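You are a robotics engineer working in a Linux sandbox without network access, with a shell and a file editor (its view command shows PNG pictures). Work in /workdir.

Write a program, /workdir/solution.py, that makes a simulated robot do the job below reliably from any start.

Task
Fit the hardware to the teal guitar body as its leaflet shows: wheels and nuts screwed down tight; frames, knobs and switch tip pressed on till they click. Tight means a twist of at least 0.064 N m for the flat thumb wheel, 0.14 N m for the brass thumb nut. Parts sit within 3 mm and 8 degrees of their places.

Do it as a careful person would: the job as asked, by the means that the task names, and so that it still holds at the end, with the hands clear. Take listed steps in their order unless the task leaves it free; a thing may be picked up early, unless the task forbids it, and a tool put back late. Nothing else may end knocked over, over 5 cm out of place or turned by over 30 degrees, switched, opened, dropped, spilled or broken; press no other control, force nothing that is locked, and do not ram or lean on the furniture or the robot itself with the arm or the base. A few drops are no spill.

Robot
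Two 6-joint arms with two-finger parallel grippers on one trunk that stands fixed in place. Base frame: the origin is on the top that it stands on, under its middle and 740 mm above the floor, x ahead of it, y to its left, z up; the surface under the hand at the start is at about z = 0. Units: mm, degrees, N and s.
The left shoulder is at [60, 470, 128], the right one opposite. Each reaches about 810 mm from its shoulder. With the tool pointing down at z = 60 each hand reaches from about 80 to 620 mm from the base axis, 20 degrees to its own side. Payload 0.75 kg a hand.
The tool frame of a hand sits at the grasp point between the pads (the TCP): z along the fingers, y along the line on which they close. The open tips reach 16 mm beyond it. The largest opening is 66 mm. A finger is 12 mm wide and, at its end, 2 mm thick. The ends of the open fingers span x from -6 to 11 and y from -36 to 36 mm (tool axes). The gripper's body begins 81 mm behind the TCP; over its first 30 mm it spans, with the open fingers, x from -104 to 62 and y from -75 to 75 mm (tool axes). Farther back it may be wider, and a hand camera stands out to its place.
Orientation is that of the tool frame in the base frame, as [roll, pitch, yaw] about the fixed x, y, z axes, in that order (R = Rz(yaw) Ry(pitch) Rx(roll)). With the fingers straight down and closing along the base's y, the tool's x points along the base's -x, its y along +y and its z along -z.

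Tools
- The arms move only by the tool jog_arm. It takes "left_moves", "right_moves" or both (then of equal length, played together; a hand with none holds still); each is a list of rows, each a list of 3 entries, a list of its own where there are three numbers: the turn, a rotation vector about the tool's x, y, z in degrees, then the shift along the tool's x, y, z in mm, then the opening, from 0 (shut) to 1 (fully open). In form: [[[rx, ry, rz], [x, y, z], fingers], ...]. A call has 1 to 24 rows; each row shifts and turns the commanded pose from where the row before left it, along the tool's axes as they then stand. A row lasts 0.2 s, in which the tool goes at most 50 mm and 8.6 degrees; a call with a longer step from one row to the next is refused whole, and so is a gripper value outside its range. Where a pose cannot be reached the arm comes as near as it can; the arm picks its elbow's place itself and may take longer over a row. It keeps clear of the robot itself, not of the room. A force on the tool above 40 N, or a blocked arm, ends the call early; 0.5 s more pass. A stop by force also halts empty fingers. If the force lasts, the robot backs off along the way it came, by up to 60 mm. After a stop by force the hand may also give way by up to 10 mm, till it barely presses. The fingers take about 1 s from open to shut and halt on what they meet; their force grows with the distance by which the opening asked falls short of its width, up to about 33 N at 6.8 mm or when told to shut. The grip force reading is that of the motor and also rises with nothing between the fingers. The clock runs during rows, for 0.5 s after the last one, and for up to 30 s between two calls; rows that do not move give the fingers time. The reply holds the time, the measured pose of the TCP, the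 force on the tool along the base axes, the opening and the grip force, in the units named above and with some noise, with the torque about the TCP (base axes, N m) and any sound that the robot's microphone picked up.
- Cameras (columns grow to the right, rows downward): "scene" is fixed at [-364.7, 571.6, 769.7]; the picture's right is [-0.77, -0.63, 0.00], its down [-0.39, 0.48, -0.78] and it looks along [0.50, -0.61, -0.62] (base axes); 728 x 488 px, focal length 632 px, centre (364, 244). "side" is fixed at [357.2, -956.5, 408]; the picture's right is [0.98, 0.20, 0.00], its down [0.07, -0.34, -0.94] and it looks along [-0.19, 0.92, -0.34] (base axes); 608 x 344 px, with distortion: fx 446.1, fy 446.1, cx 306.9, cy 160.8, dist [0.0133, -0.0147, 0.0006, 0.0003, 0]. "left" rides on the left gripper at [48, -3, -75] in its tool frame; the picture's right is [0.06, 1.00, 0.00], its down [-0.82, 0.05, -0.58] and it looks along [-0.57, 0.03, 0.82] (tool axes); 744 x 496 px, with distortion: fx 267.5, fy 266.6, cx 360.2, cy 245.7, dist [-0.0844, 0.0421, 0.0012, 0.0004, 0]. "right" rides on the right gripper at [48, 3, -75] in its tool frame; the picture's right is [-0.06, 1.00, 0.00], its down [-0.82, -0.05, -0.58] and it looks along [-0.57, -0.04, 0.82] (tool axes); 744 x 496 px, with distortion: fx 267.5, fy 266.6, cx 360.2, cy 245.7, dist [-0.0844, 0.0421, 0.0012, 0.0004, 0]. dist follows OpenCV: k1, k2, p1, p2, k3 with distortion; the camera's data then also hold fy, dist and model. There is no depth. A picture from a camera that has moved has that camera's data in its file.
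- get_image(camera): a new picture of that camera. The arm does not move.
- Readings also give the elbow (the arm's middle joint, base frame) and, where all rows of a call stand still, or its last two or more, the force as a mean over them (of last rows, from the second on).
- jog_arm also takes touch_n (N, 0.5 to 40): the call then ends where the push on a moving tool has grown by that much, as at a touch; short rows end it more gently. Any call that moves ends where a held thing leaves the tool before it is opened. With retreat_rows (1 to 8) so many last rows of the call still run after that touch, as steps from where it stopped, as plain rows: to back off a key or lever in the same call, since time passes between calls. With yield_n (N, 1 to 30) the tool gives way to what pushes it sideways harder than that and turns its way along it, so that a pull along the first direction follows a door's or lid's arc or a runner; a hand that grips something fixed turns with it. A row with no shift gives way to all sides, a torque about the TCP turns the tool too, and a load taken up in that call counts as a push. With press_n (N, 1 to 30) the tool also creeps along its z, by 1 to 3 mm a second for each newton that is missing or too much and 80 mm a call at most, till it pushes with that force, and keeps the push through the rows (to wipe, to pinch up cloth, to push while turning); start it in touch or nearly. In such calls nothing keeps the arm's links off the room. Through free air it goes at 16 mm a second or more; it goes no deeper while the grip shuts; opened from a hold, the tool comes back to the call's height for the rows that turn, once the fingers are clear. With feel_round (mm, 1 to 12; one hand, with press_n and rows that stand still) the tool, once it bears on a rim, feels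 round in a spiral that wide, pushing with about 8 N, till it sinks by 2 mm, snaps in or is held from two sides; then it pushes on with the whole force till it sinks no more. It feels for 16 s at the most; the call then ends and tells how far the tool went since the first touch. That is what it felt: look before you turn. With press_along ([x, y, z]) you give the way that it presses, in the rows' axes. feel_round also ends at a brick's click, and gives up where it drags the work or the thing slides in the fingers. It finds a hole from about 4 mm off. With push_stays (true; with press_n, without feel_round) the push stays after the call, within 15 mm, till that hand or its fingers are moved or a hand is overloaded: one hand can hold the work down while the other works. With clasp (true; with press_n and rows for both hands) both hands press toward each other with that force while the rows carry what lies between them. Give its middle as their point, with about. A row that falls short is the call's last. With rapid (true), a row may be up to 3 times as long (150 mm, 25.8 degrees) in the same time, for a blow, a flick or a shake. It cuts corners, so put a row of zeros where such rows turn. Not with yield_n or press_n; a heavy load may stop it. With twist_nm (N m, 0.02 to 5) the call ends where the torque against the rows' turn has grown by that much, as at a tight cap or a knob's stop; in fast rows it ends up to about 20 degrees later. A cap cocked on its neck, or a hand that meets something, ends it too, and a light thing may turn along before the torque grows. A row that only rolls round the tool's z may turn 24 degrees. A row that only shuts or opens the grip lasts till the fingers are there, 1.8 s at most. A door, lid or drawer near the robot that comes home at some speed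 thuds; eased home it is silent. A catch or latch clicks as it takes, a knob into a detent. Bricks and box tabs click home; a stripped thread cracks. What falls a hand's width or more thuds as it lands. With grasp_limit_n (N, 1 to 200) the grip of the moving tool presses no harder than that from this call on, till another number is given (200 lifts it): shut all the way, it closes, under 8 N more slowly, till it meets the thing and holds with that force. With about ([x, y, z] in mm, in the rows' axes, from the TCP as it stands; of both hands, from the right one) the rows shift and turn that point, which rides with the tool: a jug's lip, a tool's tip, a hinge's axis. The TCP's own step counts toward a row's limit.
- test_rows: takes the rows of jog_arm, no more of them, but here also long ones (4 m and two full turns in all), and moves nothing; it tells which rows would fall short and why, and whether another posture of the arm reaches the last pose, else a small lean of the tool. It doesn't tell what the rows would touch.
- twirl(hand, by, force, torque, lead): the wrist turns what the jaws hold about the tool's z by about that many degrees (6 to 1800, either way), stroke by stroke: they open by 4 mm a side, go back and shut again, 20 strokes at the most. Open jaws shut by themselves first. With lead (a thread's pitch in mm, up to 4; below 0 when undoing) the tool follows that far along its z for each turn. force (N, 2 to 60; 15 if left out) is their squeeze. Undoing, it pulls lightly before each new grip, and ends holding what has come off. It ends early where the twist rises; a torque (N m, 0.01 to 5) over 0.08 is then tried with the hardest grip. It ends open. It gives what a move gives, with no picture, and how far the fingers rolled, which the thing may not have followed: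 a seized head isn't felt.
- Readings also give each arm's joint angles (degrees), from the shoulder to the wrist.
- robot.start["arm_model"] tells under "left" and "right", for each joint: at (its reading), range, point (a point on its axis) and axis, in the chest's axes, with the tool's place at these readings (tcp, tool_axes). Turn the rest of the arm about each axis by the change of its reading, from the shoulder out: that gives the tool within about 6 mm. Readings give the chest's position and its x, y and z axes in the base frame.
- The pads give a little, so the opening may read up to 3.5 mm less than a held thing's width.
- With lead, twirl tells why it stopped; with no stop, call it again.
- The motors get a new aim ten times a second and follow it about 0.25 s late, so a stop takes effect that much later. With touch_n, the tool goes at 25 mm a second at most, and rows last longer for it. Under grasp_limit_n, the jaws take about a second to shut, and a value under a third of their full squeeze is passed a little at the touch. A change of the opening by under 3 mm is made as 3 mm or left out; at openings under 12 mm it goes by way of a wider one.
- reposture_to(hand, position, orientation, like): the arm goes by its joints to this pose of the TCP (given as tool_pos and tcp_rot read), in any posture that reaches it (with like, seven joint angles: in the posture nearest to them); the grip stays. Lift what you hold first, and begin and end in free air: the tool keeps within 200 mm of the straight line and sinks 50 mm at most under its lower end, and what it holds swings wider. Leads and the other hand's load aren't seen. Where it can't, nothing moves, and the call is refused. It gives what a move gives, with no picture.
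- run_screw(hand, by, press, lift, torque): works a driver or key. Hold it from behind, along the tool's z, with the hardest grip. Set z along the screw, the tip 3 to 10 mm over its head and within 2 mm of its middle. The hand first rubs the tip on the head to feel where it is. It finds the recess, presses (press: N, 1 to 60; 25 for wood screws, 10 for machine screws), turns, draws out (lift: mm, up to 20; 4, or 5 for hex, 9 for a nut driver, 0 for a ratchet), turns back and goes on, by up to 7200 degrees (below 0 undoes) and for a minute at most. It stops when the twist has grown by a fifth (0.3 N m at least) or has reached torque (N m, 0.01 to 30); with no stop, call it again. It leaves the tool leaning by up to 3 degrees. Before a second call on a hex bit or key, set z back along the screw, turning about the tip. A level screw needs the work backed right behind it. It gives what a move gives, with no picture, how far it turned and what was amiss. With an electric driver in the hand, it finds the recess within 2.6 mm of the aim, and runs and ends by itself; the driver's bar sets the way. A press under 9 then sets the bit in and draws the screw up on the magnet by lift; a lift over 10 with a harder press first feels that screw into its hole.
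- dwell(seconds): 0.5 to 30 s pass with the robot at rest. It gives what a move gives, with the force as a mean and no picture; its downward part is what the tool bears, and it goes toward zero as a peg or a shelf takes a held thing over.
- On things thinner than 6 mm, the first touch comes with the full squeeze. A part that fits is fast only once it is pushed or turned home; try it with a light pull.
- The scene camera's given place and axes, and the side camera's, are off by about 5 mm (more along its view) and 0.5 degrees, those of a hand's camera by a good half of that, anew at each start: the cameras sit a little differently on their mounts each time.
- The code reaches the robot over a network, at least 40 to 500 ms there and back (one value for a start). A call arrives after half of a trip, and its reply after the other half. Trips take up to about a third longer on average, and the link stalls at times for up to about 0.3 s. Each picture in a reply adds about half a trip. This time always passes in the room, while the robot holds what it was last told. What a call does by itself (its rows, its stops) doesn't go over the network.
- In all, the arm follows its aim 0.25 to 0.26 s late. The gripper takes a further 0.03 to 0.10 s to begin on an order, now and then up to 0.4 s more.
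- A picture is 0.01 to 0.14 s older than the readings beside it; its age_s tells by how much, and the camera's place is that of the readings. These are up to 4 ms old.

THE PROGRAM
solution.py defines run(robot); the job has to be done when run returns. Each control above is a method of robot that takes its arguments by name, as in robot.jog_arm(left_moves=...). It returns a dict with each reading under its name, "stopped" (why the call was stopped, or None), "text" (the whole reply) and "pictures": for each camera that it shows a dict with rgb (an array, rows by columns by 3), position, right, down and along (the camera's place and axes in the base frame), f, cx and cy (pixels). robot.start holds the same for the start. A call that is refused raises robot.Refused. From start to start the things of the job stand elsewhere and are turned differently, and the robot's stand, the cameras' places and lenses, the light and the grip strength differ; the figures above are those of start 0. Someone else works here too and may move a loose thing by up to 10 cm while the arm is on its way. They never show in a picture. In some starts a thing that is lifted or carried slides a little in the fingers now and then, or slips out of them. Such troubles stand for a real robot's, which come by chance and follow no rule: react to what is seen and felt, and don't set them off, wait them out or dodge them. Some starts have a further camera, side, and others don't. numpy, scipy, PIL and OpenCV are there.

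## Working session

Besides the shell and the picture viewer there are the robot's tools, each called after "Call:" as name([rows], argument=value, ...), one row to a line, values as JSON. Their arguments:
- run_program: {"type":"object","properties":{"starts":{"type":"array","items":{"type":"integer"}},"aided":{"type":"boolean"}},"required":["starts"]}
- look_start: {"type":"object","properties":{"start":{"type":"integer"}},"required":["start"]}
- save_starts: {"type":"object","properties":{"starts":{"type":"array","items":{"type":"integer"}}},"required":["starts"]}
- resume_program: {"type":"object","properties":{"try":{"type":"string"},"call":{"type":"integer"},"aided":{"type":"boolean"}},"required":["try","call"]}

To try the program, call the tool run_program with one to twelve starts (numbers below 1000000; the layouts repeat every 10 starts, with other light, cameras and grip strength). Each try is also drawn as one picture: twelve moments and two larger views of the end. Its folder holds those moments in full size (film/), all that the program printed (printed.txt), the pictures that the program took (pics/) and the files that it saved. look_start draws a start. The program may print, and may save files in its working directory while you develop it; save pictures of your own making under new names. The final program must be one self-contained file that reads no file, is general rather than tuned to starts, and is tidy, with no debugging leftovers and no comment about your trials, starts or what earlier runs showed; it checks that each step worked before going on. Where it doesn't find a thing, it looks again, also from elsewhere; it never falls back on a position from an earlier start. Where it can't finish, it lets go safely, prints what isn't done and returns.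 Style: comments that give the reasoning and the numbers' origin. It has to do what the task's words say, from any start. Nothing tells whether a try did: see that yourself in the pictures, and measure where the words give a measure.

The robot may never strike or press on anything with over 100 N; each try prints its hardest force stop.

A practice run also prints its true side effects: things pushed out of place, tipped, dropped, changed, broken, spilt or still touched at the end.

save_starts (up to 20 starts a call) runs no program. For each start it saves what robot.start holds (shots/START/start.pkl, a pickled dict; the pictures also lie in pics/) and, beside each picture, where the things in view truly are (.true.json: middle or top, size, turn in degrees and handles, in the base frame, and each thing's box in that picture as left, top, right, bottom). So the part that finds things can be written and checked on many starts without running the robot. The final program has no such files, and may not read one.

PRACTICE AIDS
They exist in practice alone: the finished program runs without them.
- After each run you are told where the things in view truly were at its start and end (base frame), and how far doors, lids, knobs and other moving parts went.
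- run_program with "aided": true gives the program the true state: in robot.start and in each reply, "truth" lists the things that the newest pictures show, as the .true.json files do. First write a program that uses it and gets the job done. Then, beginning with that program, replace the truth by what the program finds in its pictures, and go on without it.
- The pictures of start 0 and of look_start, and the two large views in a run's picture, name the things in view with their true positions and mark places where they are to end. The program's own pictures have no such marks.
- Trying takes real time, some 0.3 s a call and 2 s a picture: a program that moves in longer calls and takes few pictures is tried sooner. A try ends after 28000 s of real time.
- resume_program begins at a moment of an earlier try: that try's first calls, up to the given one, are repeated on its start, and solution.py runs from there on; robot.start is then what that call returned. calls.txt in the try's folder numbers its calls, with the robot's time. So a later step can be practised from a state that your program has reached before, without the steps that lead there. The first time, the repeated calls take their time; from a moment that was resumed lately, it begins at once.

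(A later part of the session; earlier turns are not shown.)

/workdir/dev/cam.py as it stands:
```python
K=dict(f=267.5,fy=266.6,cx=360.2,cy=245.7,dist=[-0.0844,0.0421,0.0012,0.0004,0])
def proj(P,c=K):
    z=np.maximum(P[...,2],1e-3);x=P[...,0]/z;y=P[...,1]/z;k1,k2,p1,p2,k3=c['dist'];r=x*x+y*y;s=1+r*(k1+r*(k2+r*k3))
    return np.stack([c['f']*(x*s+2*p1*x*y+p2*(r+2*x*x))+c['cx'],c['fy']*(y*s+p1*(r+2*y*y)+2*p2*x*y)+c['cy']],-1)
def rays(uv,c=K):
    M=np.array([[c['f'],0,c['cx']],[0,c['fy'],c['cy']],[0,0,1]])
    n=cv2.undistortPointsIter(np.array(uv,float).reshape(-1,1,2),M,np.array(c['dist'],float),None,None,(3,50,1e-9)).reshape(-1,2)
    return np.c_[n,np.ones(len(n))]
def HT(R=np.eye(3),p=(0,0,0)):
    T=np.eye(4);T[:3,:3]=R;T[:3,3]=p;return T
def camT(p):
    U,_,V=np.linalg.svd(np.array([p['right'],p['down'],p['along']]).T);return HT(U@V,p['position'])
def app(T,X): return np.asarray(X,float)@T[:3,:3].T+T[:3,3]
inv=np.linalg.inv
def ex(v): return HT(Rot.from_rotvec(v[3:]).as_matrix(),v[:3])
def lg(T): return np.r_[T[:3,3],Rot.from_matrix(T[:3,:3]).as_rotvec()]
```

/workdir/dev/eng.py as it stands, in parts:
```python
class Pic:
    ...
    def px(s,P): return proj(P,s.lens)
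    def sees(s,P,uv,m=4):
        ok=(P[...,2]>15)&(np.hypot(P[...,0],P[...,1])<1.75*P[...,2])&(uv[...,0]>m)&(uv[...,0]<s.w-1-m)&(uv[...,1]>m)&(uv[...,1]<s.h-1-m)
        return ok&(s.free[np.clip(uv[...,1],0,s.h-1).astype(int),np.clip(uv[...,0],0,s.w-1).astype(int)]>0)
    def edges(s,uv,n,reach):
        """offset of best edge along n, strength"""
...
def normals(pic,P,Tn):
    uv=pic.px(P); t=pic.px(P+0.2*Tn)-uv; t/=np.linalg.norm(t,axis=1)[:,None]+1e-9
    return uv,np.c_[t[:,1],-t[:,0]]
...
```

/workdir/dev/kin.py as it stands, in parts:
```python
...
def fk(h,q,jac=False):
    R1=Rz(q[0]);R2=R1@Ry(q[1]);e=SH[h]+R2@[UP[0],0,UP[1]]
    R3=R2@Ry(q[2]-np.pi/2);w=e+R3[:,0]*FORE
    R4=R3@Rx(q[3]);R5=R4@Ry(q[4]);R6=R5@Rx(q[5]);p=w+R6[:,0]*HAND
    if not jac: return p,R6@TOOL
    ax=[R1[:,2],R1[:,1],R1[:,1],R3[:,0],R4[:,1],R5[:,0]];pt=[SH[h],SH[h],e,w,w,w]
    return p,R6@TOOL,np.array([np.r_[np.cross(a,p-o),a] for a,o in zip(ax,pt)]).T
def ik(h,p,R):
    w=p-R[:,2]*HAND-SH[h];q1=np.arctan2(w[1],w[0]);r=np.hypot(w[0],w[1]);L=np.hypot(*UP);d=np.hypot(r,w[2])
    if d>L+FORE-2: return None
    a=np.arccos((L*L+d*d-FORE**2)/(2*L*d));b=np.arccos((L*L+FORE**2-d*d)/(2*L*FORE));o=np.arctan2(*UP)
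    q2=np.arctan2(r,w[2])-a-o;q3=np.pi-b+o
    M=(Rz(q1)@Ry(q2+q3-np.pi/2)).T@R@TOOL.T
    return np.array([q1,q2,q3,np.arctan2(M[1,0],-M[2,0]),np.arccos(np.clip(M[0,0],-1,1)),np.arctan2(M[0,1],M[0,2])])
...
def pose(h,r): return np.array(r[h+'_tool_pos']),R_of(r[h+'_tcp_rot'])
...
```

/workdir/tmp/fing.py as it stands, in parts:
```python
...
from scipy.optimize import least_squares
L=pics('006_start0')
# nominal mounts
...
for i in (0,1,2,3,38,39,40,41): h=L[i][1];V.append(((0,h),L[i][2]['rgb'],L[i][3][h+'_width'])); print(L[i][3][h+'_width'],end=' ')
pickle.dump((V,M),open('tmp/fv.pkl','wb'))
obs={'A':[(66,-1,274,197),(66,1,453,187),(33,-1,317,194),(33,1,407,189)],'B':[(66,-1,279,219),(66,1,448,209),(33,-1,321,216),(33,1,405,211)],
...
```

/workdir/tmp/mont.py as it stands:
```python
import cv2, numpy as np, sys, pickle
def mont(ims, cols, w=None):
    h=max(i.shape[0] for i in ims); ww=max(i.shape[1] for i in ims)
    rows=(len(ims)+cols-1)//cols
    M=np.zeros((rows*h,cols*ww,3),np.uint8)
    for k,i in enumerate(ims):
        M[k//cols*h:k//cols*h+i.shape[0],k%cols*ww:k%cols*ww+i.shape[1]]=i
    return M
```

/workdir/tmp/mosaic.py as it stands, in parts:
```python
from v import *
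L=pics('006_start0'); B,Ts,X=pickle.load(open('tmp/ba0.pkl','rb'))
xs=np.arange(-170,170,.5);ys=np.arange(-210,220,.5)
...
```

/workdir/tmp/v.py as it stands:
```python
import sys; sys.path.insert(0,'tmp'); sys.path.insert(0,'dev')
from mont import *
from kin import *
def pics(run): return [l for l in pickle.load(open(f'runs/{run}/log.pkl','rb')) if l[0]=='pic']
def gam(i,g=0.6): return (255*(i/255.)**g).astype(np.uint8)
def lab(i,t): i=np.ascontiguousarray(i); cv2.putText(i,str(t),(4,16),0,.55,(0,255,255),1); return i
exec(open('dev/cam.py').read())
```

View /workdir/tmp/a.png

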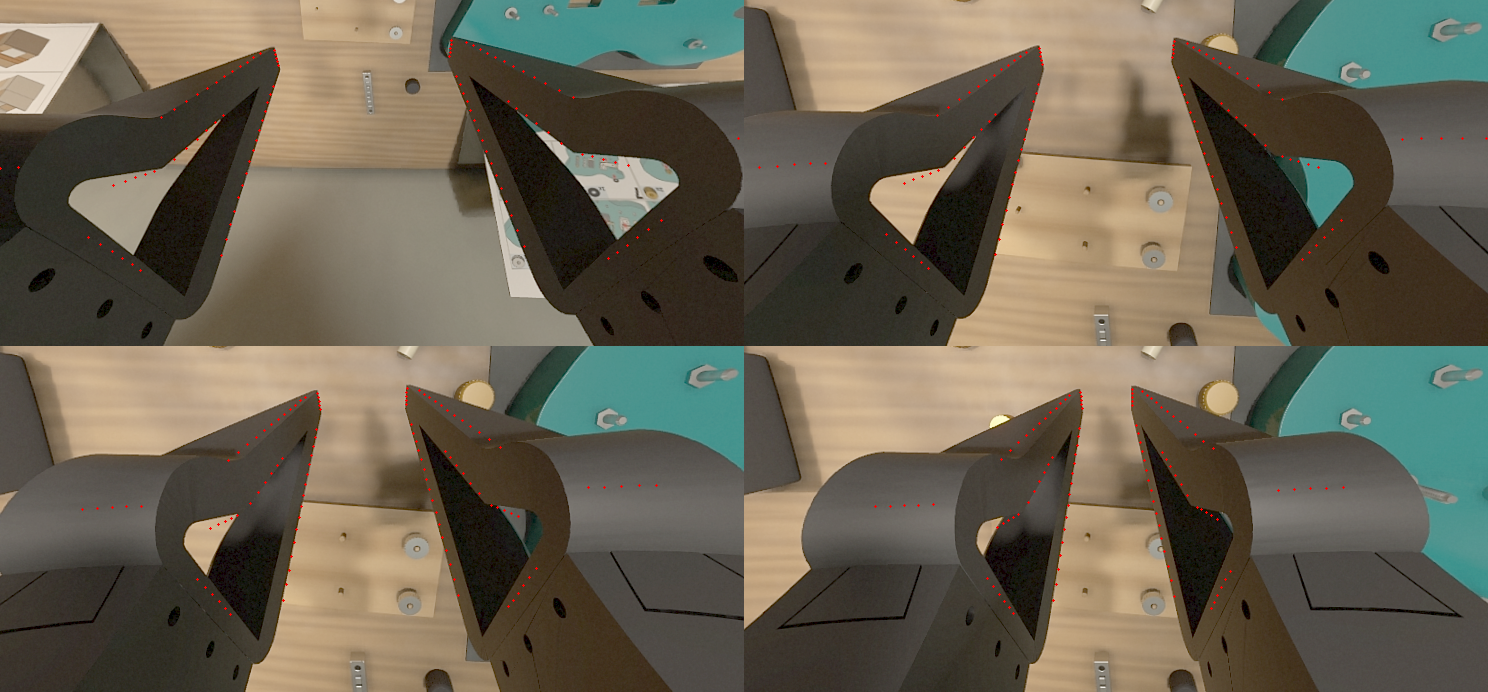

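```bash
cd /workdir; cat > tmp/fing2.py <<'E'
from v import *
exec(open('dev/eng.py').read())
from scipy.optimize import least_squares
V,M=pickle.load(open('tmp/fv.pkl','rb'))
S=np.array([[7.8,0,15.6,-0.9,0,15.2],[-0.9,0,15.2,-26.1,6.7,-52.6],[7.8,1.5,15.6,9,30,-35],[9,6.5,-42.4,4.5,4.5,-18],[9.5,6.5,-43,16,7.5,-50],[14,7.8,-55,-1,7.5,-55],[18.5,14,-45,18.5,20,-45]],float)
NS=[5,16,12,6,5,6,5]
def samples(S,w):
    P=[];Tn=[];I=[]
    for k,s in enumerate(S):
        u=np.linspace(.15,.85,NS[k]);d=s[3:]-s[:3]
        for sg in(-1,1):
            P.append((s[:3]+u[:,None]*d+[0,w/2,0])*[1,sg,1]);Tn.append(np.tile(d*[1,sg,1]/np.linalg.norm(d),(len(u),1)));I+=[k]*len(u)
    return np.vstack(P),np.vstack(Tn),np.array(I)
T0=inv(HT(p=[0,-1,0])@M['right'])
lab_={2:[(66,-1,140,255),(50,-1,161,258),(33,-1,178,252),(19,-1,196,255),(66,1,640,232),(50,1,596,243),(33,1,572,243),(19,1,546,243),(66,-1,272,197),(66,1,455,187),(33,-1,315,194),(33,1,409,189)],
6:[(19,-1,140,257),(19,-1,190,257),(19,1,560,240),(19,1,606,236),(66,-1,20,265),(66,-1,100,264),(66,1,680,235),(66,1,740,230)],
4:[(66,-1,160,317),(66,-1,95,329),(66,1,575,302),(66,1,645,307),(50,-1,200,317),(50,-1,145,326),(50,1,535,304),(50,1,585,309)],
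5:[(66,-1,75,363),(66,-1,132,404),(66,1,672,348),(66,1,618,390),(50,-1,130,361),(50,-1,170,397),(50,1,605,349),(50,1,575,380)]}
for k,o in lab_.items():
    def res(s):
        r=list((s-S[k])/5)
        for w,sg,u,v in o:
            a,b=app(T0,(s.reshape(2,3)+[0,w/2,0])*[1,sg,1]);n=np.cross(a,b);r.append(267*n@rays([u,v])[0]/np.hypot(*n[:2]))
        return r
    S[k]=least_squares(res,S[k]).x
print(S)
keys=sorted({v[0] for v in V});X={k:np.zeros(6) for k in keys}
PP=[Pic(dict(K,rgb=v[1],position=[0,0,0],right=[1,0,0],down=[0,1,0],along=[0,0,1])) for v in V]
def Tc(k,x): return inv(HT(p=x[:3])@M[k[1]]@HT(Rot.from_rotvec(x[3:]).as_matrix()))
# coarse
for (k,rgb,w),pic in zip(V[:40],PP):
    P,Tn,I=samples(S,w);T=inv(M[k[1]]);uv,n=normals(pic,app(T,P),Tn@T[:3,:3].T)
    g=np.stack(np.meshgrid(*[np.arange(-7,7.1,.7)]*3),-1).reshape(-1,3)
    l=np.log(cv2.GaussianBlur(rgb.astype(np.float32).mean(2),(0,0),1.5)+12);gx=cv2.Sobel(l,-1,1,0)/8;gy=cv2.Sobel(l,-1,0,1)/8
    U=proj(app(T,P[None]-g[:,None])).astype(np.float32)
    sc=np.minimum(np.abs(cv2.remap(gx,U[...,0],U[...,1],1)*n[:,0]+cv2.remap(gy,U[...,0],U[...,1],1)*n[:,1]),.2).mean(1)
    X[k][:3]=g[sc.argmax()]
S0=S.copy()
for it,reach in enumerate((6,4,3,2,2,2)):
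    O=[]
    for (k,rgb,w),pic in zip(V,PP):
        P,Tn,I=samples(S,w);T=Tc(k,X[k]);Pc=app(T,P);uv,n=normals(pic,Pc,Tn@T[:3,:3].T);d,st=pic.edges(uv,n,reach)
        ok=pic.sees(Pc,uv)&(st>.04)&((w>45)|~np.isin(I,[3,4,5]));O.append((ok,uv+d[:,None]*n,n))
    def res(x,dbg=False):
        S=x[:42].reshape(7,6);r=[(S-S0).ravel()/3]
        xs=dict(zip(keys,x[42:].reshape(-1,6)));r.append((x[42:].reshape(-1,6)/[3,3,3,.005,.005,.005]).ravel());sm={w:samples(S,w)[0] for w in {v[2] for v in V}}
        e=[]
        for (k,rgb,w),(ok,uv,n) in zip(V,O): e.append(((proj(app(Tc(k,xs[k]),sm[w]))-uv)*n).sum(1)*ok)
        if dbg: return np.array(e)
        e=np.concatenate(e)/.5; return np.concatenate(r+[e/np.sqrt(1+np.abs(e)/1.5)])
    s=least_squares(res,np.r_[S.ravel(),np.ravel([X[k] for k in keys])],max_nfev=4,x_scale='jac');S=s.x[:42].reshape(7,6);X=dict(zip(keys,s.x[42:].reshape(-1,6)))
    e=res(s.x,True);ok=np.array([o[0] for o in O]);print(it,[(round(np.sqrt((e[:,I==k]**2).sum()/ok[:,I==k].sum()),2),round(ok[:,I==k].mean(),2)) for k in range(7)])
print(S.round(2).tolist());A=np.array(list(X.values()))*[1,1,1,57.3,57.3,57.3];print(A.mean(0),A.std(0));print(A[:8])
print(np.sqrt((e**2).sum(1)/ok.sum(1)))
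pickle.dump((S,X),open('tmp/fs.pkl','wb'))
E
time python3 tmp/fing2.py | sed 's/np.float64//g'
```

```text
[[  7.8    0.    15.6   -0.9    0.    15.2 ]
 [ -0.9    0.    15.2  -26.1    6.7  -52.6 ]
 [  6.28   3.36  17.12   8.    40.21 -26.4 ]
 [  9.     6.5  -42.4    4.5    4.5  -18.  ]
 [ 10.2    4.88 -43.15  15.99   8.   -49.77]
 [ 13.81   9.1  -54.71  -0.93   7.11 -55.31]
 [ 23.43  14.13 -42.53  22.57  19.61 -41.08]]
0 [((0.46), (1.0)), ((0.3), (0.99)), ((2.68), (0.78)), ((0.67), (0.91)), ((0.56), (0.91)), ((0.81), (0.87)), ((0.95), (0.91))]
1 [((0.78), (0.99)), ((0.33), (0.99)), ((1.63), (0.68)), ((0.5), (0.91)), ((0.69), (0.91)), ((0.58), (0.89)), ((0.72), (0.84))]
2 [((0.41), (1.0)), ((0.31), (0.99)), ((1.73), (0.59)), ((0.49), (0.91)), ((0.33), (0.91)), ((0.42), (0.87)), ((0.54), (0.76))]
3 [((0.32), (0.99)), ((0.31), (1.0)), ((0.33), (0.88)), ((0.65), (0.89)), ((0.46), (0.82)), ((0.32), (0.87)), ((0.47), (0.8))]
4 [((0.27), (0.99)), ((0.31), (0.99)), ((0.3), (0.98)), ((0.44), (0.91)), ((0.4), (0.9)), ((0.39), (0.88)), ((0.45), (0.77))]
5 [((0.26), (0.99)), ((0.29), (0.99)), ((0.25), (0.98)), ((0.41), (0.91)), ((0.33), (0.9)), ((0.37), (0.87)), ((0.42), (0.8))]
[[7.9, -0.0, 16.28, -0.88, -0.05, 16.22], [-1.35, 0.08, 15.36, -25.45, 6.71, -51.95], [8.64, 1.61, 17.22, 18.67, 25.1, -34.39], [9.71, 7.21, -42.16, 6.06, 3.48, -18.22], [10.55, 6.88, -42.96, 17.04, 7.93, -49.88], [9.11, 8.28, -54.92, -5.6, 7.38, -55.4], [25.19, 14.99, -43.3, 25.47, 20.58, -43.11]]
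[-0.31  0.27  0.21 -0.    0.05  0.01] [2.22 1.97 2.49 0.18 0.19 0.18]
[[-0.86  1.7  -1.64  0.28  0.16 -0.13]
 [ 1.23 -0.55 -0.32  0.07 -0.17 -0.14]
 [ 1.03  1.16 -1.7  -0.   -0.14  0.21]
 [-1.23 -1.9   1.1   0.06 -0.19  0.09]
 [-0.77  0.13  1.49 -0.26  0.07  0.31]
 [ 2.11 -3.85  3.25  0.07  0.08 -0.02]
 [ 0.54 -0.42  1.6  -0.17 -0.04 -0.17]
 [-3.84  1.11  2.89  0.37 -0.14 -0.01]]
[0.32 0.31 0.3  0.3  0.35 0.36 0.19 0.26 0.32 0.29 0.25 0.3  0.26 0.28 0.3  0.34 0.31 0.24 0.31 0.36 0.39 0.25 0.19 0.31 0.25 0.29 0.81 0.33 0.22 0.38 0.27 0.36 0.25 0.33 0.3  0.35 0.28 0.38 0.24
 0.28 0.3  0.35 0.31 0.34 0.26 0.43 0.24 0.33]
real	0m25.674s
user	0m30.099s
sys	0m0.860s
```

```bash
cd /workdir; cat >> dev/eng.py <<'E'
FING=np.array([[7.9,0,16.28,-0.88,-0.05,16.22],[-1.35,0.08,15.36,-25.45,6.71,-51.95],[8.64,1.61,17.22,18.67,25.1,-34.39],[9.71,7.21,-42.16,6.06,3.48,-18.22],[10.55,6.88,-42.96,17.04,7.93,-49.88],[9.11,8.28,-54.92,-5.6,7.38,-55.4],[25.19,14.99,-43.3,25.47,20.58,-43.11]])
def finger_mask(pic,mount,w):
    free=np.ones((pic.h,pic.w),np.uint8);Ti=inv(mount)
    ring=np.array([[8,0,16.3],[8.5,1.9,16.3],[18.7,25.1,-34.4],[25.2,23,-43.2],[26,30,-44],[30,30,-54],[22,34,-66],[-20,30,-76],[-34,9,-76],[-25.5,6.7,-52],[-1.1,0,16.2]])
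    for sg in(-1,1):
        for poly in (ring,np.array([[25.2,8,-43.2],[25.4,26,-43.2],[22,26,-60],[22,8,-60]])):
            P=(poly+[0,w/2,0])*[1,sg,1];P=np.vstack([np.linspace(a,b,6) for a,b in zip(P,np.roll(P,-1,0))])
            Pc=app(Ti,P);Pc[:,2]=np.maximum(Pc[:,2],np.hypot(Pc[:,0],Pc[:,1])/3)
            cv2.fillPoly(free,[pic.px(Pc).round().astype(np.int32)],0)
    pic.free=cv2.erode(free,np.ones((7,7),np.uint8))
E
cat > tmp/ba1.py <<'E'
from v import *
exec(open('dev/eng.py').read())
from scipy.optimize import least_squares
from scipy.interpolate import CubicSpline
V,M=pickle.load(open('tmp/fv.pkl','rb'));_,FX=pickle.load(open('tmp/fs.pkl','rb'))
def mnt(k): x=FX[k]; return HT(p=x[:3])@M[k[1]]@HT(Rot.from_rotvec(x[3:]).as_matrix())
B,Ts,X=pickle.load(open('tmp/ba0.pkl','rb'))
OUT=np.array([(-34,185),(-40,168),(-48,154),(-58,163),(-70,186),(-85,191),(-103,184),(-115,163),(-119,135),(-113,100),(-104,65),(-110,40),(-125,15),(-140,-15),(-147,-55),(-148,-85),(-140,-115),(-122,-143),(-98,-160),(-70,-168),(-45,-163),(-20,-147),(5,-139),(30,-143),(60,-158),(90,-166),(115,-156),(138,-130),(147,-98),(145,-60),(138,-20),(125,15),(107,45),(98,75),(105,105),(117,135),(123,160),(118,190),(103,213),(88,222),(72,212),(62,190),(50,173),(40,180),(33,186)],float)
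def spl(O,n):
    t=np.r_[0,np.cumsum(np.linalg.norm(np.diff(O,axis=0),axis=1))];return CubicSpline(t,O)(np.linspace(0,t[-1],n))
OUT=spl(OUT,140);ON=np.gradient(OUT,axis=0);ON=np.c_[ON[:,1],-ON[:,0]]/np.linalg.norm(ON,axis=1)[:,None]
PN=['bn','bf','tn','tf','p1','p2','p3','p4','gA','gB','sw'];KIND=[0,0,1,1,2,2,2,2,3,3,4]
# kind: disc r, disc h, shaft r, top h
par=dict(out=np.zeros(140),cav=np.array([35,19.5,85,20.]),pock=np.array([27,127.]),xy=np.array([X[n][:2] for n in PN]).ravel(),kind=np.array([[6,1.5,2.5,22],[7.5,1.5,3,24],[7,2,3,14],[7.5,6,2.7,14],[6,6,2,18.]]).ravel(),hex=np.array([0.]))
sl={};o=0
for k,v in par.items(): sl[k]=slice(o,o+len(v));o+=len(v)
p0=np.concatenate(list(par.values()))
def model(p,c):
    P=[];Tn=[];I=[]
    def add(a,t,i): P.append(a);Tn.append(t);I.extend([i]*len(a))
    s=CubicSpline(np.arange(140),OUT+ON*p[sl['out']][:,None]);u=np.arange(.2,139,.4);t=s(u,1);t/=np.linalg.norm(t,axis=1)[:,None];z=np.zeros((len(u),1));add(np.c_[s(u),z],np.c_[t,z],0)
    def line(a,b,n,i): a,b=np.array(a,float),np.array(b,float);add(a+np.linspace(.08,.92,n)[:,None]*(b-a),np.tile((b-a)/np.linalg.norm(b-a),(n,1)),i)
    hx,hy,yn,dp=p[sl['cav']]
    for y in(0,yn):
        Q=[(-hx,y-hy),(hx,y-hy),(hx,y+hy),(-hx,y+hy)]
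        for k in range(4):
            line([*Q[k],0],[*Q[(k+1)%4],0],(22,12)[k%2],1)
            line([*Q[k],-dp],[*Q[(k+1)%4],-dp],(11,6)[k%2],2)
    a,b=p[sl['pock']];line([-a,b,0],[a,b,0],16,3);line([-a,b,0],[-a,185,0],16,3);line([a,b,0],[a,185,0],16,3)
    for j,(xy,k) in enumerate(zip(p[sl['xy']].reshape(-1,2),KIND)):
        r,h,rs,ht=p[sl['kind']].reshape(-1,4)[k];an=np.arange(18)*np.pi/9+np.pi/18;e=np.c_[np.cos(an),np.sin(an),0*an];t=np.c_[-e[:,1],e[:,0],0*an]
        if k==2:
            an=np.arange(7)*np.pi/3+p[sl['hex']][0];Q=np.c_[xy[0]+r*np.cos(an),xy[1]+r*np.sin(an),0*an+h]
            for m in range(6): d=Q[m+1]-Q[m];line(Q[m]+.2*d,Q[m+1]-.2*d,3,10+j)
        else: add([*xy,h]+r*e,t,10+j)
        b=np.arctan2(*(c[:2]-xy)[::-1]);al=np.arccos(min(.99,rs/np.linalg.norm(c[:2]-xy)))
        for sg in(-1,1): q=xy+rs*np.array([np.cos(b+sg*al),np.sin(b+sg*al)]);line([*q,h+1],[*q,ht-2],6,30+j)
        an=b+np.pi+np.linspace(-.8,.8,4);e=np.c_[np.cos(an),np.sin(an),0*an];add([*xy,ht]+(rs-.8)*e,np.c_[-e[:,1],e[:,0],0*an],50+j)
    return np.vstack(P),np.vstack(Tn),np.array(I)
def visible(p,P,I,c):
    ok=np.ones(len(P),bool);d=c-P;hx,hy,yn,dp=p[sl['cav']]
    top=P+d*(-P[:,2]/d[:,2])[:,None];ok&=(I!=2)|((np.abs(top[:,0])<hx-2)&(np.abs(top[:,1]-yn*(P[:,1]>40))<hy-2))
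    for j,(xy,k) in enumerate(zip(p[sl['xy']].reshape(-1,2),KIND)):
        r,h,rs,ht=p[sl['kind']].reshape(-1,4)[k];a=P[:,:2]-xy;b=d[:,:2]*np.maximum((ht-P[:,2])/d[:,2],0)[:,None]
        t=np.clip(-(a*b).sum(1)/((b*b).sum(1)+1e-9),0,1);ok&=(np.linalg.norm(a+t[:,None]*b,axis=1)>rs+1)|(I==30+j)|(I==50+j)
        if np.linalg.norm(c[:2]-xy)<.25*c[2]: ok&=(I!=30+j)
    return ok
VW=[]
for run,st,idx in(('006_start0',0,list(range(5,23))+list(range(43,61))),):
    L=pics(run)
    for i in idx:
        h=L[i][1];pic=Pic(L[i][2]);finger_mask(pic,mnt((st,h)),66);pic.name=i;pic.read=pic.T@inv(M[h])@mnt((st,h));pic.C=inv(B)@pic.read;pic.rd=L[i][3];pic.hand=h;VW.append(pic)
def measure(pic,p,reach,only=None):
    c=pic.C[:3,3];P,Tn,I=model(p,c);T=inv(pic.C);Pc=app(T,P);uv,n=normals(pic,Pc,Tn@T[:3,:3].T);ok=pic.sees(Pc,uv)&visible(p,P,I,c)&(Pc[:,2]<380)
    if only: ok&=np.isin(I,only)
    d,st=pic.edges(np.nan_to_num(uv).clip(-50,900),n,reach);return P,I,ok&(st>.02),uv+d[:,None]*n,n,ok
def resid(C,P,m): return ((proj(app(inv(C),P))-m[3])*m[4]).sum(1)*m[2]
def track(pic,p,reaches):
    for reach in reaches:
        m=measure(pic,p,reach,[0,1,3]+(list(range(10,21)) if reach<5 else []))
        s=least_squares(lambda x:np.r_[resid(pic.C@ex(x),m[0],m),x/[3,3,3,.03,.03,.03]],np.zeros(6),loss='cauchy',f_scale=reach/3,x_scale=[1,1,1,.01,.01,.01]);pic.C=pic.C@ex(s.x)
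    return (np.abs(resid(pic.C,m[0],m))[m[2]]<1).sum()/m[5].sum()
if __name__=='__main__':
    p=p0.copy()
    for pic in VW:
        best=(-1,)
        C0=pic.C
        for dx in ([0,0,0],[0,8,0],[0,-8,0],[8,0,0],[-8,0,0]):
            pic.C=HT(p=dx)@C0;s=track(pic,p,(18,14,10,7,5,3))
            if s>best[0]: best=(s,pic.C)
        pic.C=best[1];print(pic.name,round(best[0],2),end='; ')
    sig=np.r_[np.full(140,3.),3,3,3,10,3,3,np.full(22,3.),np.tile([2,3,1,6],5),1]
    for it,reach in enumerate((6,5,4,3,3,2.5,2,2,2,1.5,1.5)):
        n=len(p);H=np.diag(1/sig**2);g=(p0-p)/sig**2;blocks=[];E=[];II=[]
        D2=np.zeros((138,n));D2[:,:140]=np.diff(np.eye(140),2,axis=0);H+=D2.T@D2;g-=D2.T@D2@p
        a=np.zeros(n);a[sl['xy'].start+2]=1;a[sl['xy'].start]=-1
        a=np.zeros(n);a[sl['cav'].start+2]=1;H+=1e6*np.outer(a,a);g+=1e6*a*(85-a@p)
        for pic in VW:
            m=measure(pic,p,reach);c=pic.C[:3,3];r=resid(pic.C,m[0],m);w=m[2]/(1+(r/(reach/3))**2)/.25
            Jc=np.array([(resid(pic.C@ex(np.eye(6)[k]*1e-4),m[0],m)-r)/1e-4 for k in range(6)]).T
            Jp=np.zeros((len(r),n))
            for k in range(n):
                if k<140 and k>=14: continue
                dp=np.zeros(n);dp[k if k>=140 else np.arange(k,140,14)]=1e-3;col=(resid(pic.C,model(p+dp,c)[0],m)-r)/1e-3
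                if k>=140: Jp[:,k]=col
                else:
                    u=np.arange(.2,139,.4);ix=np.clip(k+14*np.round((u-k)/14).astype(int),k,k+126);Jp[np.arange(len(u)),ix]=col[:len(u)]
            A=Jc.T@(w[:,None]*Jc)+np.diag([1e-2]*3+[100]*3);Bm=Jc.T@(w[:,None]*Jp);b=-Jc.T@(w*r);Ai=inv(A)
            H+=Jp.T@(w[:,None]*Jp)-Bm.T@Ai@Bm;g+=-Jp.T@(w*r)-Bm.T@Ai@b;blocks.append((Ai,Bm,b));E.append(r[m[2]]);II.append(m[1][m[2]])
        dp=np.linalg.solve(H,g);p+=dp
        for pic,(Ai,Bm,b) in zip(VW,blocks): pic.C=pic.C@ex(Ai@(b-Bm@dp))
        E=np.concatenate(E);II=np.concatenate(II)//10;print(it,[np.median(np.abs(E[II==k])).round(2) for k in (0,1,3,5)])
    for k in par:
        if k!='out': print(k,p[sl[k]].round(2).tolist())
    print([round(track(pic,p,(2,)),2) for pic in VW])
    pickle.dump((p,[v.C for v in VW]),open('tmp/ba1.pkl','wb'))
    ims=[]
    for pic in [v for v in VW if v.name in(9,13,19,47)]:
        m=measure(pic,p,2);im=cv2.resize(gam(pic.rgb[...,::-1],.7),None,fx=2,fy=2,interpolation=cv2.INTER_CUBIC)
        for u,a in zip(proj(app(inv(pic.C),m[0]))[m[5]],m[2][m[5]]): im[int(2*u[1]+1),int(2*u[0]+1)]=(0,0,255) if a else (255,0,255)
        im[cv2.resize(cv2.Canny(pic.free*255,1,1),None,fx=2,fy=2)>100]=(0,255,255)
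        ims.append(im[:560,300:1100])
    cv2.imwrite('tmp/a.png',mont(ims,2))
E
time python3 tmp/ba1.py | sed 's/np.float64//g'
```

```text
5 0.74; 6 0.56; 7 0.7; 8 0.7; 9 0.71; 10 0.69; 11 0.61; 12 0.68; 13 0.56; 14 0.68; 15 0.67; 16 0.52; 17 0.69; 18 0.67; 19 0.61; 20 0.63; 21 0.78; 22 0.71; 43 0.73; 44 0.66; 45 0.63; 46 0.59; 47 0.38; 48 0.56; 49 0.66; 50 0.71; 51 0.62; 52 0.66; 53 0.63; 54 0.64; 55 0.67; 56 0.6; 57 0.59; 58 0.7; 59 0.76; 60 0.76; 0 [(0.58), (1.04), (1.09), (1.88)]
1 [(0.27), (0.51), (0.63), (0.65)]
2 [(0.2), (0.27), (0.48), (0.57)]
3 [(0.19), (0.2), (0.43), (0.55)]
4 [(0.17), (0.18), (0.4), (0.5)]
5 [(0.17), (0.17), (0.37), (0.48)]
6 [(0.16), (0.16), (0.34), (0.46)]
7 [(0.16), (0.16), (0.33), (0.44)]
8 [(0.16), (0.15), (0.32), (0.43)]
9 [(0.15), (0.15), (0.3), (0.4)]
10 [(0.15), (0.14), (0.29), (0.4)]
cav [35.55, 19.74, 85.0, 17.52]
pock [26.95, 126.36]
xy [-36.59, -45.49, 36.53, -45.48, -40.53, -92.85, 40.44, -92.84, -88.98, 9.85, -108.73, -35.61, -105.77, -83.97, -82.04, -128.46, -67.25, 69.14, -73.33, 135.81, 88.99, 154.2]
kind [5.91, 4.49, 2.41, 22.93, 7.38, 3.54, 2.89, 24.11, 6.53, 2.44, 2.93, 12.05, 6.95, 7.38, 2.95, 13.0, 5.99, 7.48, 2.12, 18.37]
hex [0.0]
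[(0.95), (1.0), (0.97), (0.97), (0.99), (0.97), (0.99), (0.97), (0.96), (0.96), (0.99), (1.0), (0.97), (0.98), (0.94), (0.93), (0.94), (0.96), (0.96), (0.95), (0.93), (0.94), (0.92), (1.0), (0.93), (0.98), (0.89), (0.91), (0.9), (0.9), (0.89), (0.98), (0.96), (0.91), (0.95), (0.96)]
real	1m7.835s
user	1m48.571s
sys	0m0.519s
```

View /workdir/tmp/a.png

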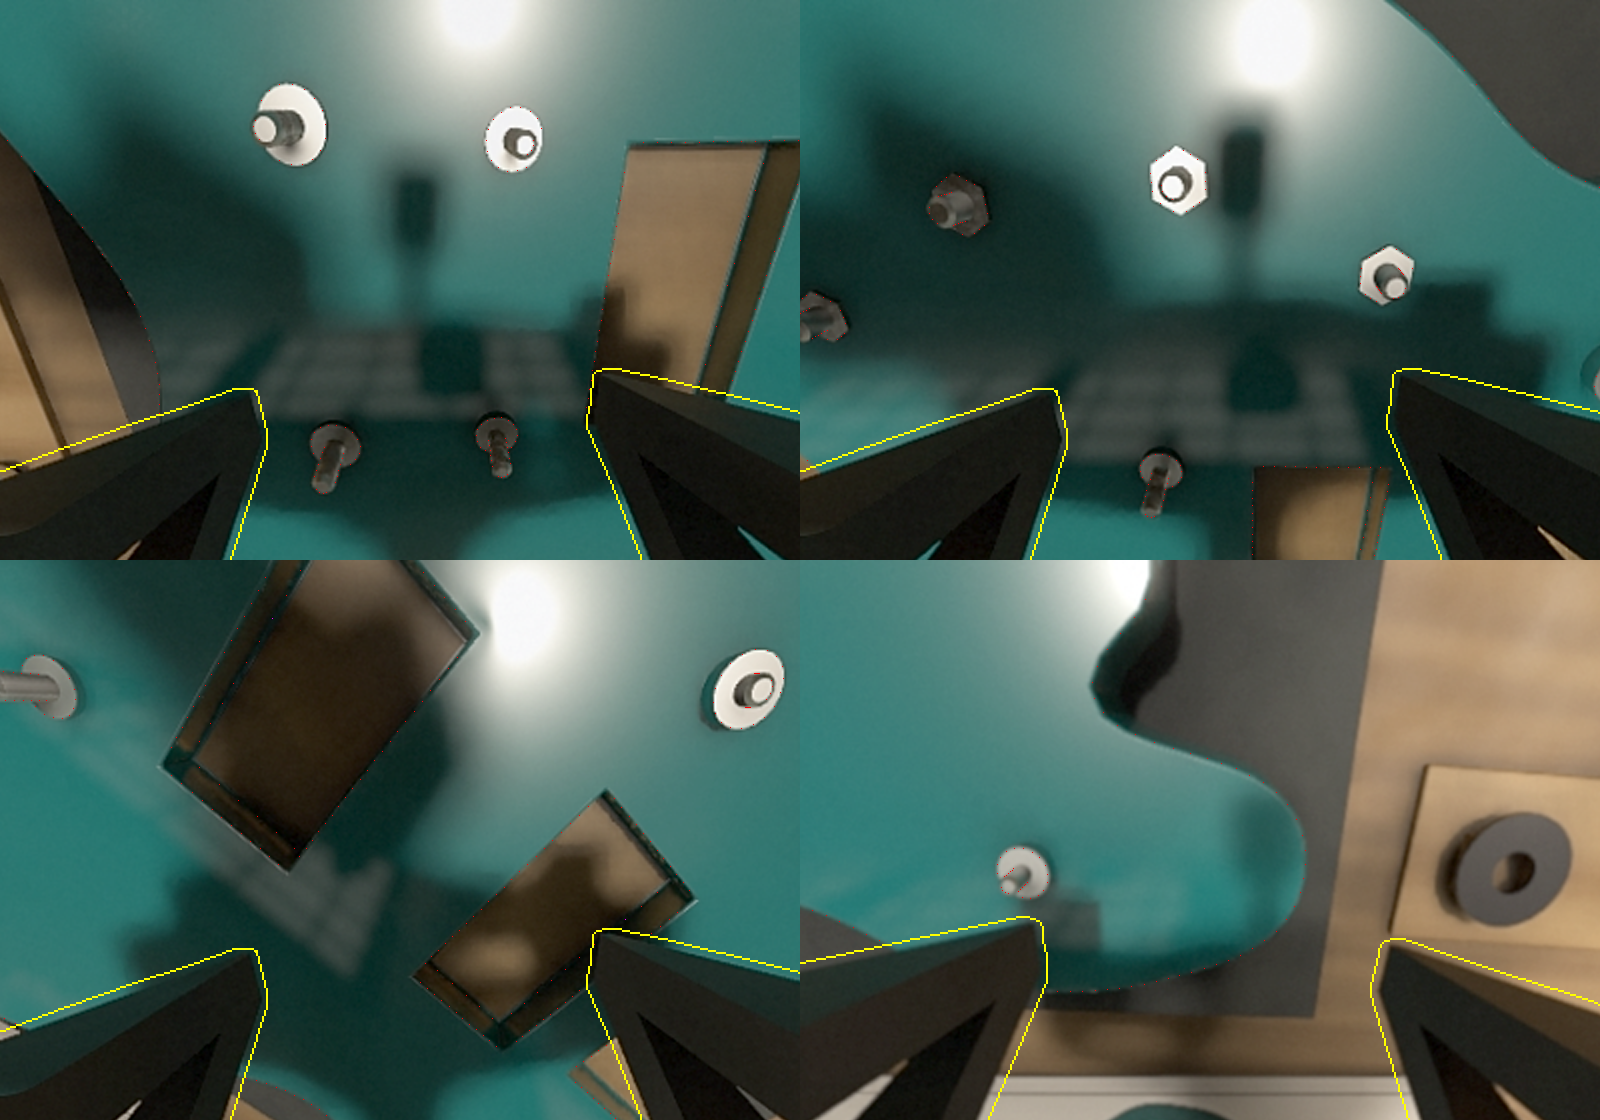

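```bash
cd /workdir; sed -i 's/(85-a@p)/(86-a@p)/; s/p=p0.copy()/p=p0.copy();p[sl["kind"]]=[6,4,2.45,23,7.5,3.5,2.95,24.3,6.6,2.5,2.95,12.2,7,7.5,3,13.2,6,7.5,2.1,18.6];p0=p.copy()/; s/(6,5,4,3,3,2.5,2,2,2,1.5,1.5)/(6,5,4,3,3,2.5,2,2,2,2,2,2,2,2,1.5,1.5,1.5,1.5)/' tmp/ba1.py; python3 tmp/ba1.py | sed 's/np.float64//g' | tail -7
cat > tmp/arm1.py <<'E'
from ba1 import *
p,Cs=pickle.load(open('tmp/ba1.pkl','rb'))
for h in('right','left'):
    d=[(v,C) for v,C in zip(VW,Cs) if v.hand==h];m=mnt((0,h))
    Q=[ik(h,*(lambda T:(T[:3,3],T[:3,:3]))(v.read@inv(m))) for v,C in d]
    def res(x):
        Bw=B@ex(x[:6]);r=[]
        for q,(v,C) in zip(Q,d):
            Tt=Bw@C@inv(m);pp,R=fk(h,q+x[6:12]);e=lg(inv(HT(R,pp))@Tt);r+=list(e*[1,1,1,200,200,200])
        return np.r_[r,x[:6]*[.01,.01,.01,1e3,1e3,.01],x[6:12]]
    s=least_squares(res,np.zeros(12));Bw=B@ex(s.x[:6]);print(h,lg(Bw)*[1,1,1,57.3,57.3,57.3],s.x[6:]/D,np.std(s.fun[:-12].reshape(-1,6),0)/[1,1,1,3.5,3.5,3.5])
    for q,(v,C) in zip(Q,d):
        Tt=Bw@C@inv(m);print(v.name,q/D,(ik(h,Tt[:3,3],Tt[:3,:3])-q)/D,Tt[:3,3]-fk(h,q)[0])
E
python3 tmp/arm1.py | sed 's/  */ /g'
```

```text
17 [(0.15), (0.14), (0.29), (0.38)]
cav [35.96, 19.96, 86.0, 17.7]
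pock [27.26, 127.81]
xy [-37.01, -45.99, 36.94, -45.95, -40.99, -93.87, 40.88, -93.86, -89.98, 9.99, -109.96, -36.0, -106.96, -84.9, -82.96, -129.88, -68.01, 69.93, -75.62, 137.74, 89.99, 155.96]
kind [5.98, 4.54, 2.43, 23.22, 7.47, 3.59, 2.91, 24.38, 6.6, 2.47, 2.96, 12.17, 7.02, 7.51, 3.03, 13.3, 6.06, 7.58, 2.16, 18.58]
hex [0.0]
[(0.96), (1.0), (0.97), (0.97), (0.99), (0.97), (0.75), (0.98), (0.96), (0.96), (0.99), (1.0), (0.98), (0.98), (0.94), (0.92), (0.95), (0.96), (0.96), (0.94), (0.93), (0.94), (0.9), (1.0), (0.92), (0.97), (0.9), (0.91), (0.9), (0.9), (0.87), (0.98), (0.95), (0.92), (0.95), (0.95)]
right [334.93 -57.14 42.46 0. 0. 0.37] [ 1.01 0. -0.17 -2.02 0.87 -0.66] [0.96 0.46 0.24 0.05 0.23 0.29]
5 [54.05 14.49 79.17 -0.28 86.89 53.97] [ 1.02 -0.08 -0.01 -2.05 0.71 -0.68] [-1.8 -1.69 0.88]
6 [52.07 13.43 81.51 -0.35 85.98 7.16] [ 1.06 0. -0.13 -2.05 0.78 -0.66] [-1.8 -1.27 0.89]
7 [ 49.39 13.47 80.45 -0.47 86.62 -40.45] [ 1.15 0.01 -0.21 -2.1 0.92 -0.6 ] [-2.36 -0.96 1.29]
8 [ 48.16 17.63 74.37 -0.4 88.67 -86.63] [ 1.17 -0.07 -0.07 -2.16 0.87 -0.56] [-2.94 -1.04 1.14]
9 [50.96 20.85 84.81 -0.42 74.17 51.12] [ 1. -0.1 0.05 -2.06 0.68 -0.75] [-2.25 -1.33 0.73]
10 [ 51.33 21.07 85.13 -0.42 73.8 -37.92] [ 1.12 -0.02 -0.14 -2.08 0.9 -0.63] [-2.8 -0.71 1.04]
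11 [49.25 29.54 72.6 -0.45 78.73 48.69] [ 0.25 0.94 -1.62 -1.27 1.97 -0.37] [ 1.7 -1.42 0.38]
12 [ 49.2 29.75 72.39 -0.44 78.73 -39.81] [ 1.09 0.01 -0.2 -2.09 0.94 -0.62] [-3.1 -0.29 1.17]
13 [62.47 20.28 87.89 -0.6 73.07 62.72] [ 0.94 -0.08 -0.09 -1.99 0.84 -0.84] [-1.51 -1.76 1.3 ]
14 [ 62.78 20.14 88.03 -0.6 72.99 -26.6 ] [ 1.07 0.04 -0.26 -2.01 0.97 -0.75] [-2.14 -1.05 1.23]
15 [ 63. 20.12 88.18 -0.49 72.8 -71.56] [ 1.11 -0.13 0.03 -2.08 0.75 -0.61] [-2.54 -1.57 1.08]
16 [ 58.23 9.33 103.53 -0.68 68.15 58.08] [ 0.96 -0.02 -0.13 -2.02 0.81 -0.85] [-0.85 -1.76 1.01]
17 [ 58.23 9.15 103.75 -0.57 67.98 -31.11] [ 1.08 -0. -0.17 -2.04 0.93 -0.73] [-1.54 -1.59 1.07]
18 [58.22 44.79 43.15 -0.49 92.82 58.22] [ 0.96 -0.17 0.1 -1.98 0.68 -0.71] [-3.3 -1. 1.31]
19 [58.22 44.96 42.82 -0.41 92.75 13.54] [ 1.06 -0.06 -0.08 -2.06 0.79 -0.62] [-3.88 -0.43 1.21]
20 [ 58.22 45.2 42.91 -0.48 92.66 -31.41] [ 1.08 -0.02 -0.13 -2.05 0.84 -0.62] [-4.04 -0.36 1.09]
21 [61.34 30.04 52.86 -0.54 98.68 61.04] [ 1.01 -0.11 -0.01 -2.1 0.71 -0.68] [-2.5 -1.5 1.23]
22 [ 56.14 26.77 57.89 -0.49 96.69 -34.04] [ 1.15 -0.02 -0.11 -2.14 0.81 -0.56] [-3.26 -0.76 0.99]
left [338.82 -57.39 41.84 -0. 0. 0.1 ] [ 0.64 0.1 -0.39 -1.29 1.09 1.22] [0.19 0.26 0.24 0.1 0.14 0.05]
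43 [-55.1 15.95 77.46 0.79 87.23 -55.25] [ 0.67 0.1 -0.44 -1.21 1.19 1.28] [-0.65 2.49 1.59]
44 [-53.04 14.97 79.52 0.65 86.5 -8.24] [ 0.71 0.15 -0.53 -1.3 1.16 1.27] [-0.51 1.95 1.68]
45 [-50.41 14.92 78.63 0.76 87.05 39.31] [ 0.65 0.02 -0.24 -1.41 0.89 1.25] [-1.39 1.66 1.16]
46 [-49.27 18.62 73.13 0.74 88.58 85.61] [ 0.66 0.05 -0.26 -1.45 1.01 1.3 ] [-1.54 2.01 0.99]
47 [-41.21 31.53 68.6 0.79 80.48 -40.69] [ 0.49 -0.26 0.24 -0.91 0.43 1.03] [-1.12 2.41 1.09]
48 [-41.18 31.95 67.82 0.56 80.84 3.55] [ 0.69 -0.02 -0.16 -1.36 0.83 1.22] [-0.77 2.43 1.05]
49 [-41.17 31.96 67.77 0.8 80.77 48.36] [ 0.64 0.16 -0.45 -1.4 1.11 1.15] [-1. 1.89 0.94]
50 [-52.52 27. 76.01 0.76 78.36 -52.61] [ 0.75 0.11 -0.47 -1.38 1.27 1.46] [-0.21 2.76 1.58]
51 [-52.59 26.72 76.42 0.68 78.29 -8.02] [ 0.65 0.15 -0.45 -1.27 1.14 1.24] [-0.35 2.17 1.16]
52 [-52.58 26.64 76.48 0.83 78.23 37.01] [ 0.61 0.19 -0.49 -1.36 1.17 1.16] [-0.84 1.72 1.03]
53 [-59.18 15.93 94.63 0.86 70.45 -59.03] [ 0.58 0.18 -0.57 -1.11 1.42 1. ] [-0.58 2.04 1.56]
54 [-59.6 15.81 94.72 0.88 70.54 29.43] [ 0.69 0.22 -0.5 -1.42 1.16 1.3 ] [-0.45 1.49 0.93]
55 [-59.87 15.7 94.85 1.01 70.28 74.54] [ 0.64 0.18 -0.43 -1.43 1.19 1.26] [-1.06 1.64 0.86]
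56 [-57.82 38.72 54.54 0.96 87.4 -56.95] [ 0.62 0.04 -0.27 -1.17 1. 1.22] [0.08 3.02 1.03]
57 [-57.57 38.96 54.09 0.88 87.81 -12.64] [ 0.65 0.13 -0.43 -1.3 1.1 1.24] [0. 2.7 1.09]
58 [-57.48 38.95 54.06 0.95 87.65 32.28] [ 0.61 0.21 -0.52 -1.33 1.16 1.18] [-0.33 2.36 0.8 ]
59 [-61.15 29.14 55.14 0.83 97.82 -60.85] [ 0.6 0.15 -0.52 -1.11 1.23 1.22] [-0.17 2.89 1.53]
60 [-56.11 26.36 58.59 0.96 96.27 34.03] [ 0.64 0.05 -0.28 -1.32 0.99 1.23] [-0.8 2.55 1.08]
```

```bash
cd /workdir
cat > tmp/an2.py <<'E'
from v import *
from scipy.optimize import least_squares
L=[l for l in pickle.load(open('runs/005_start0/log.pkl','rb')) if l[1]=='right'];h='right'
for s in (slice(0,41),slice(41,82),slice(82,123)):
    QC=np.array([ik(h,*l[2]) for l in L[s]]);PM=np.array([l[3][h+'_tool_pos'] for l in L[s]]);RM=[pose(h,l[3])[1] for l in L[s]]
    def res(x):
        q=QC[0]+x[6:];r=[]
        for qc,pm,rm in zip(QC,PM,RM):
            q=np.clip(q,qc+x[6:]-abs(x[:6]),qc+x[6:]+abs(x[:6]));p,R=fk(h,q);r.append(np.r_[p-pm,Rot.from_matrix(R@rm.T).as_rotvec(degrees=True)])
        return np.array(r[6:]).ravel()
    o=least_squares(res,np.r_[np.full(6,.3*D),np.zeros(6)],x_scale=D);print(PM[0],o.x/D,o.fun.reshape(-1,6).std(0))
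print(o.fun.reshape(-1,6)[:,:3].T)
E
python3 tmp/an2.py
```

```text
[ 330.6 -133.7  168.9] [ 0.32  0.67  0.41  0.05  0.09  0.32  0.04  0.53 -0.06 -0.43  0.19  0.21] [0.41 0.36 0.46 0.13 0.16 0.14]
[ 202.7 -249.4  148.8] [ 0.3   0.46  0.46  0.    0.13  0.36  0.08  0.22  0.   -0.57  0.04  0.38] [0.54 0.51 0.3  0.18 0.18 0.14]
[ 516.9 -349.   147.7] [ 0.25  0.74  0.38  0.15  0.03  0.21  0.04  0.71 -0.21  0.19  0.28  0.07] [0.48 0.49 0.51 0.11 0.13 0.15]
[[-0.05  0.2  -0.06 -0.04  0.3  -0.16 -0.08 -0.39 -0.69 -0.5   0.12  0.12 -0.6  -0.44  0.4   0.22  0.52 -0.3   0.17  0.61  1.26  0.35  0.65  0.61  0.48  0.46  0.47 -0.4  -0.19 -0.59 -0.09 -0.59
  -0.6  -0.7  -0.7 ]
 [-0.8  -0.54 -0.59  0.37  0.45  0.61  0.34 -0.35 -0.66 -0.36  0.77  0.8   0.32 -0.25  0.07 -0.2  -0.58 -0.06  0.46 -0.42 -0.57 -1.19  0.12 -0.48  0.07  0.3   0.23  0.66 -0.19  0.47  0.23  0.68
   0.14 -0.06 -0.16]
 [ 0.33 -0.25 -0.33  0.1   0.07  0.22 -0.04 -0.14 -1.03 -1.69 -0.09  0.32  0.23  0.44  0.75  0.37  0.99  0.02  0.04 -0.23 -0.24 -0.26 -0.92  0.28 -0.02  0.59 -0.08 -0.15 -0.38 -0.62  0.25  0.52
   0.28  0.28  0.38]]
```

```bash
cd /workdir; cat > tmp/gb.py <<'E'
from ba1 import *
p,Cs=pickle.load(open('tmp/ba1.pkl','rb'))
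for v,C in zip(VW,Cs): v.C=C
i=sl['xy'].start+18;R=[]
for x in np.arange(-79,-71,.5):
  for y in np.arange(134,141,.5):
    q=p.copy();q[i:i+2]=x,y;s=0
    for v in VW[12:]:
        if v.name in (44,45,46,50,51,52,53,54,55,56,59):
            m=measure(v,q,2,[19,39,59]);r=resid(v.C,m[0],m);s+=(m[2]/(1+(r/.4)**2)).sum()
    R.append((round(s),x,y))
print(sorted(R)[-4:])
O=OUT+ON*p[sl['out']][:,None]
from scipy.interpolate import splprep,splev,make_lsq_spline
full=CubicSpline(np.arange(140),O)(np.linspace(0,139,1400))
def err(K):
    t=np.r_[0,np.cumsum(np.linalg.norm(np.diff(K,axis=0),axis=1))];c=CubicSpline(t,K)(np.linspace(0,t[-1],8000))
    from scipy.spatial import cKDTree
    return cKDTree(c).query(full)[0]
idx=list(np.linspace(0,1399,24).astype(int))
while True:
    e=err(full[idx].round(1))
    if e.max()<.35 or len(idx)>=66: break
    idx=sorted(idx+[e.argmax()])
print(len(idx),e.max(),e.mean(),[tuple(a) for a in full[idx].round(1).tolist()])
E
python3 tmp/gb.py | sed 's/np.float64//g'; python3 -c "
import sys; sys.path.insert(0,'tmp')
from v import *
L=pics('006_start0');L2=pics('003_start0') if 0 else None
S=[pickle.load(open(f'shots/{s}/start.pkl','rb'))['pictures']['left']['rgb'] for s in (0,8,12,2)]
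ims=[cv2.resize(S[0][100:230,90:310,::-1],None,fx=3,fy=3,interpolation=cv2.INTER_CUBIC),cv2.resize(S[1][130:260,90:310,::-1],None,fx=3,fy=3,interpolation=cv2.INTER_CUBIC)]
ims+=[cv2.resize(L[n][2]['rgb'][y:y+130,x:x+220,::-1],None,fx=3,fy=3,interpolation=cv2.INTER_CUBIC) for n,x,y in((71,180,170),(47,500,90))]
cv2.imwrite('tmp/a.png',gam(mont(ims,2),.7))"
```

```text
[(93, (-74.0), (134.5)), (98, (-73.5), (134.5)), (107, (-73.5), (134.0)), (149, (-74.0), (134.0))]
59 0.33603665426928364 0.09418865715626988 [(-34.6, 185.3), (-36.2, 184.3), (-39.0, 177.2), (-43.0, 163.8), (-47.0, 156.2), (-54.8, 160.3), (-58.9, 168.2), (-63.6, 177.8), (-72.9, 189.7), (-100.9, 187.7), (-112.8, 175.1), (-117.9, 159.4), (-120.8, 138.4), (-117.4, 107.8), (-109.3, 86.2), (-105.9, 63.0), (-114.9, 36.9), (-129.1, 18.5), (-143.9, -7.4), (-152.2, -38.1), (-153.2, -61.2), (-152.1, -83.5), (-146.9, -116.1), (-131.0, -141.1), (-109.9, -157.2), (-83.0, -170.8), (-57.2, -169.1), (-42.7, -162.2), (-9.6, -146.0), (17.6, -144.0), (37.9, -150.5), (70.4, -164.4), (88.9, -170.0), (108.3, -165.6), (123.6, -151.7), (134.6, -139.8), (148.2, -112.5), (149.8, -88.4), (148.4, -63.8), (146.6, -34.9), (129.4, 16.6), (118.6, 32.6), (101.8, 60.8), (101.3, 89.0), (111.3, 110.2), (121.0, 130.7), (125.9, 161.9), (119.9, 192.9), (109.8, 214.8), (100.1, 222.8), (81.6, 224.0), (69.7, 214.5), (64.7, 201.1), (62.2, 191.3), (56.2, 177.1), (53.0, 174.6), (44.2, 178.4), (36.8, 185.8), (34.6, 187.9)]
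```

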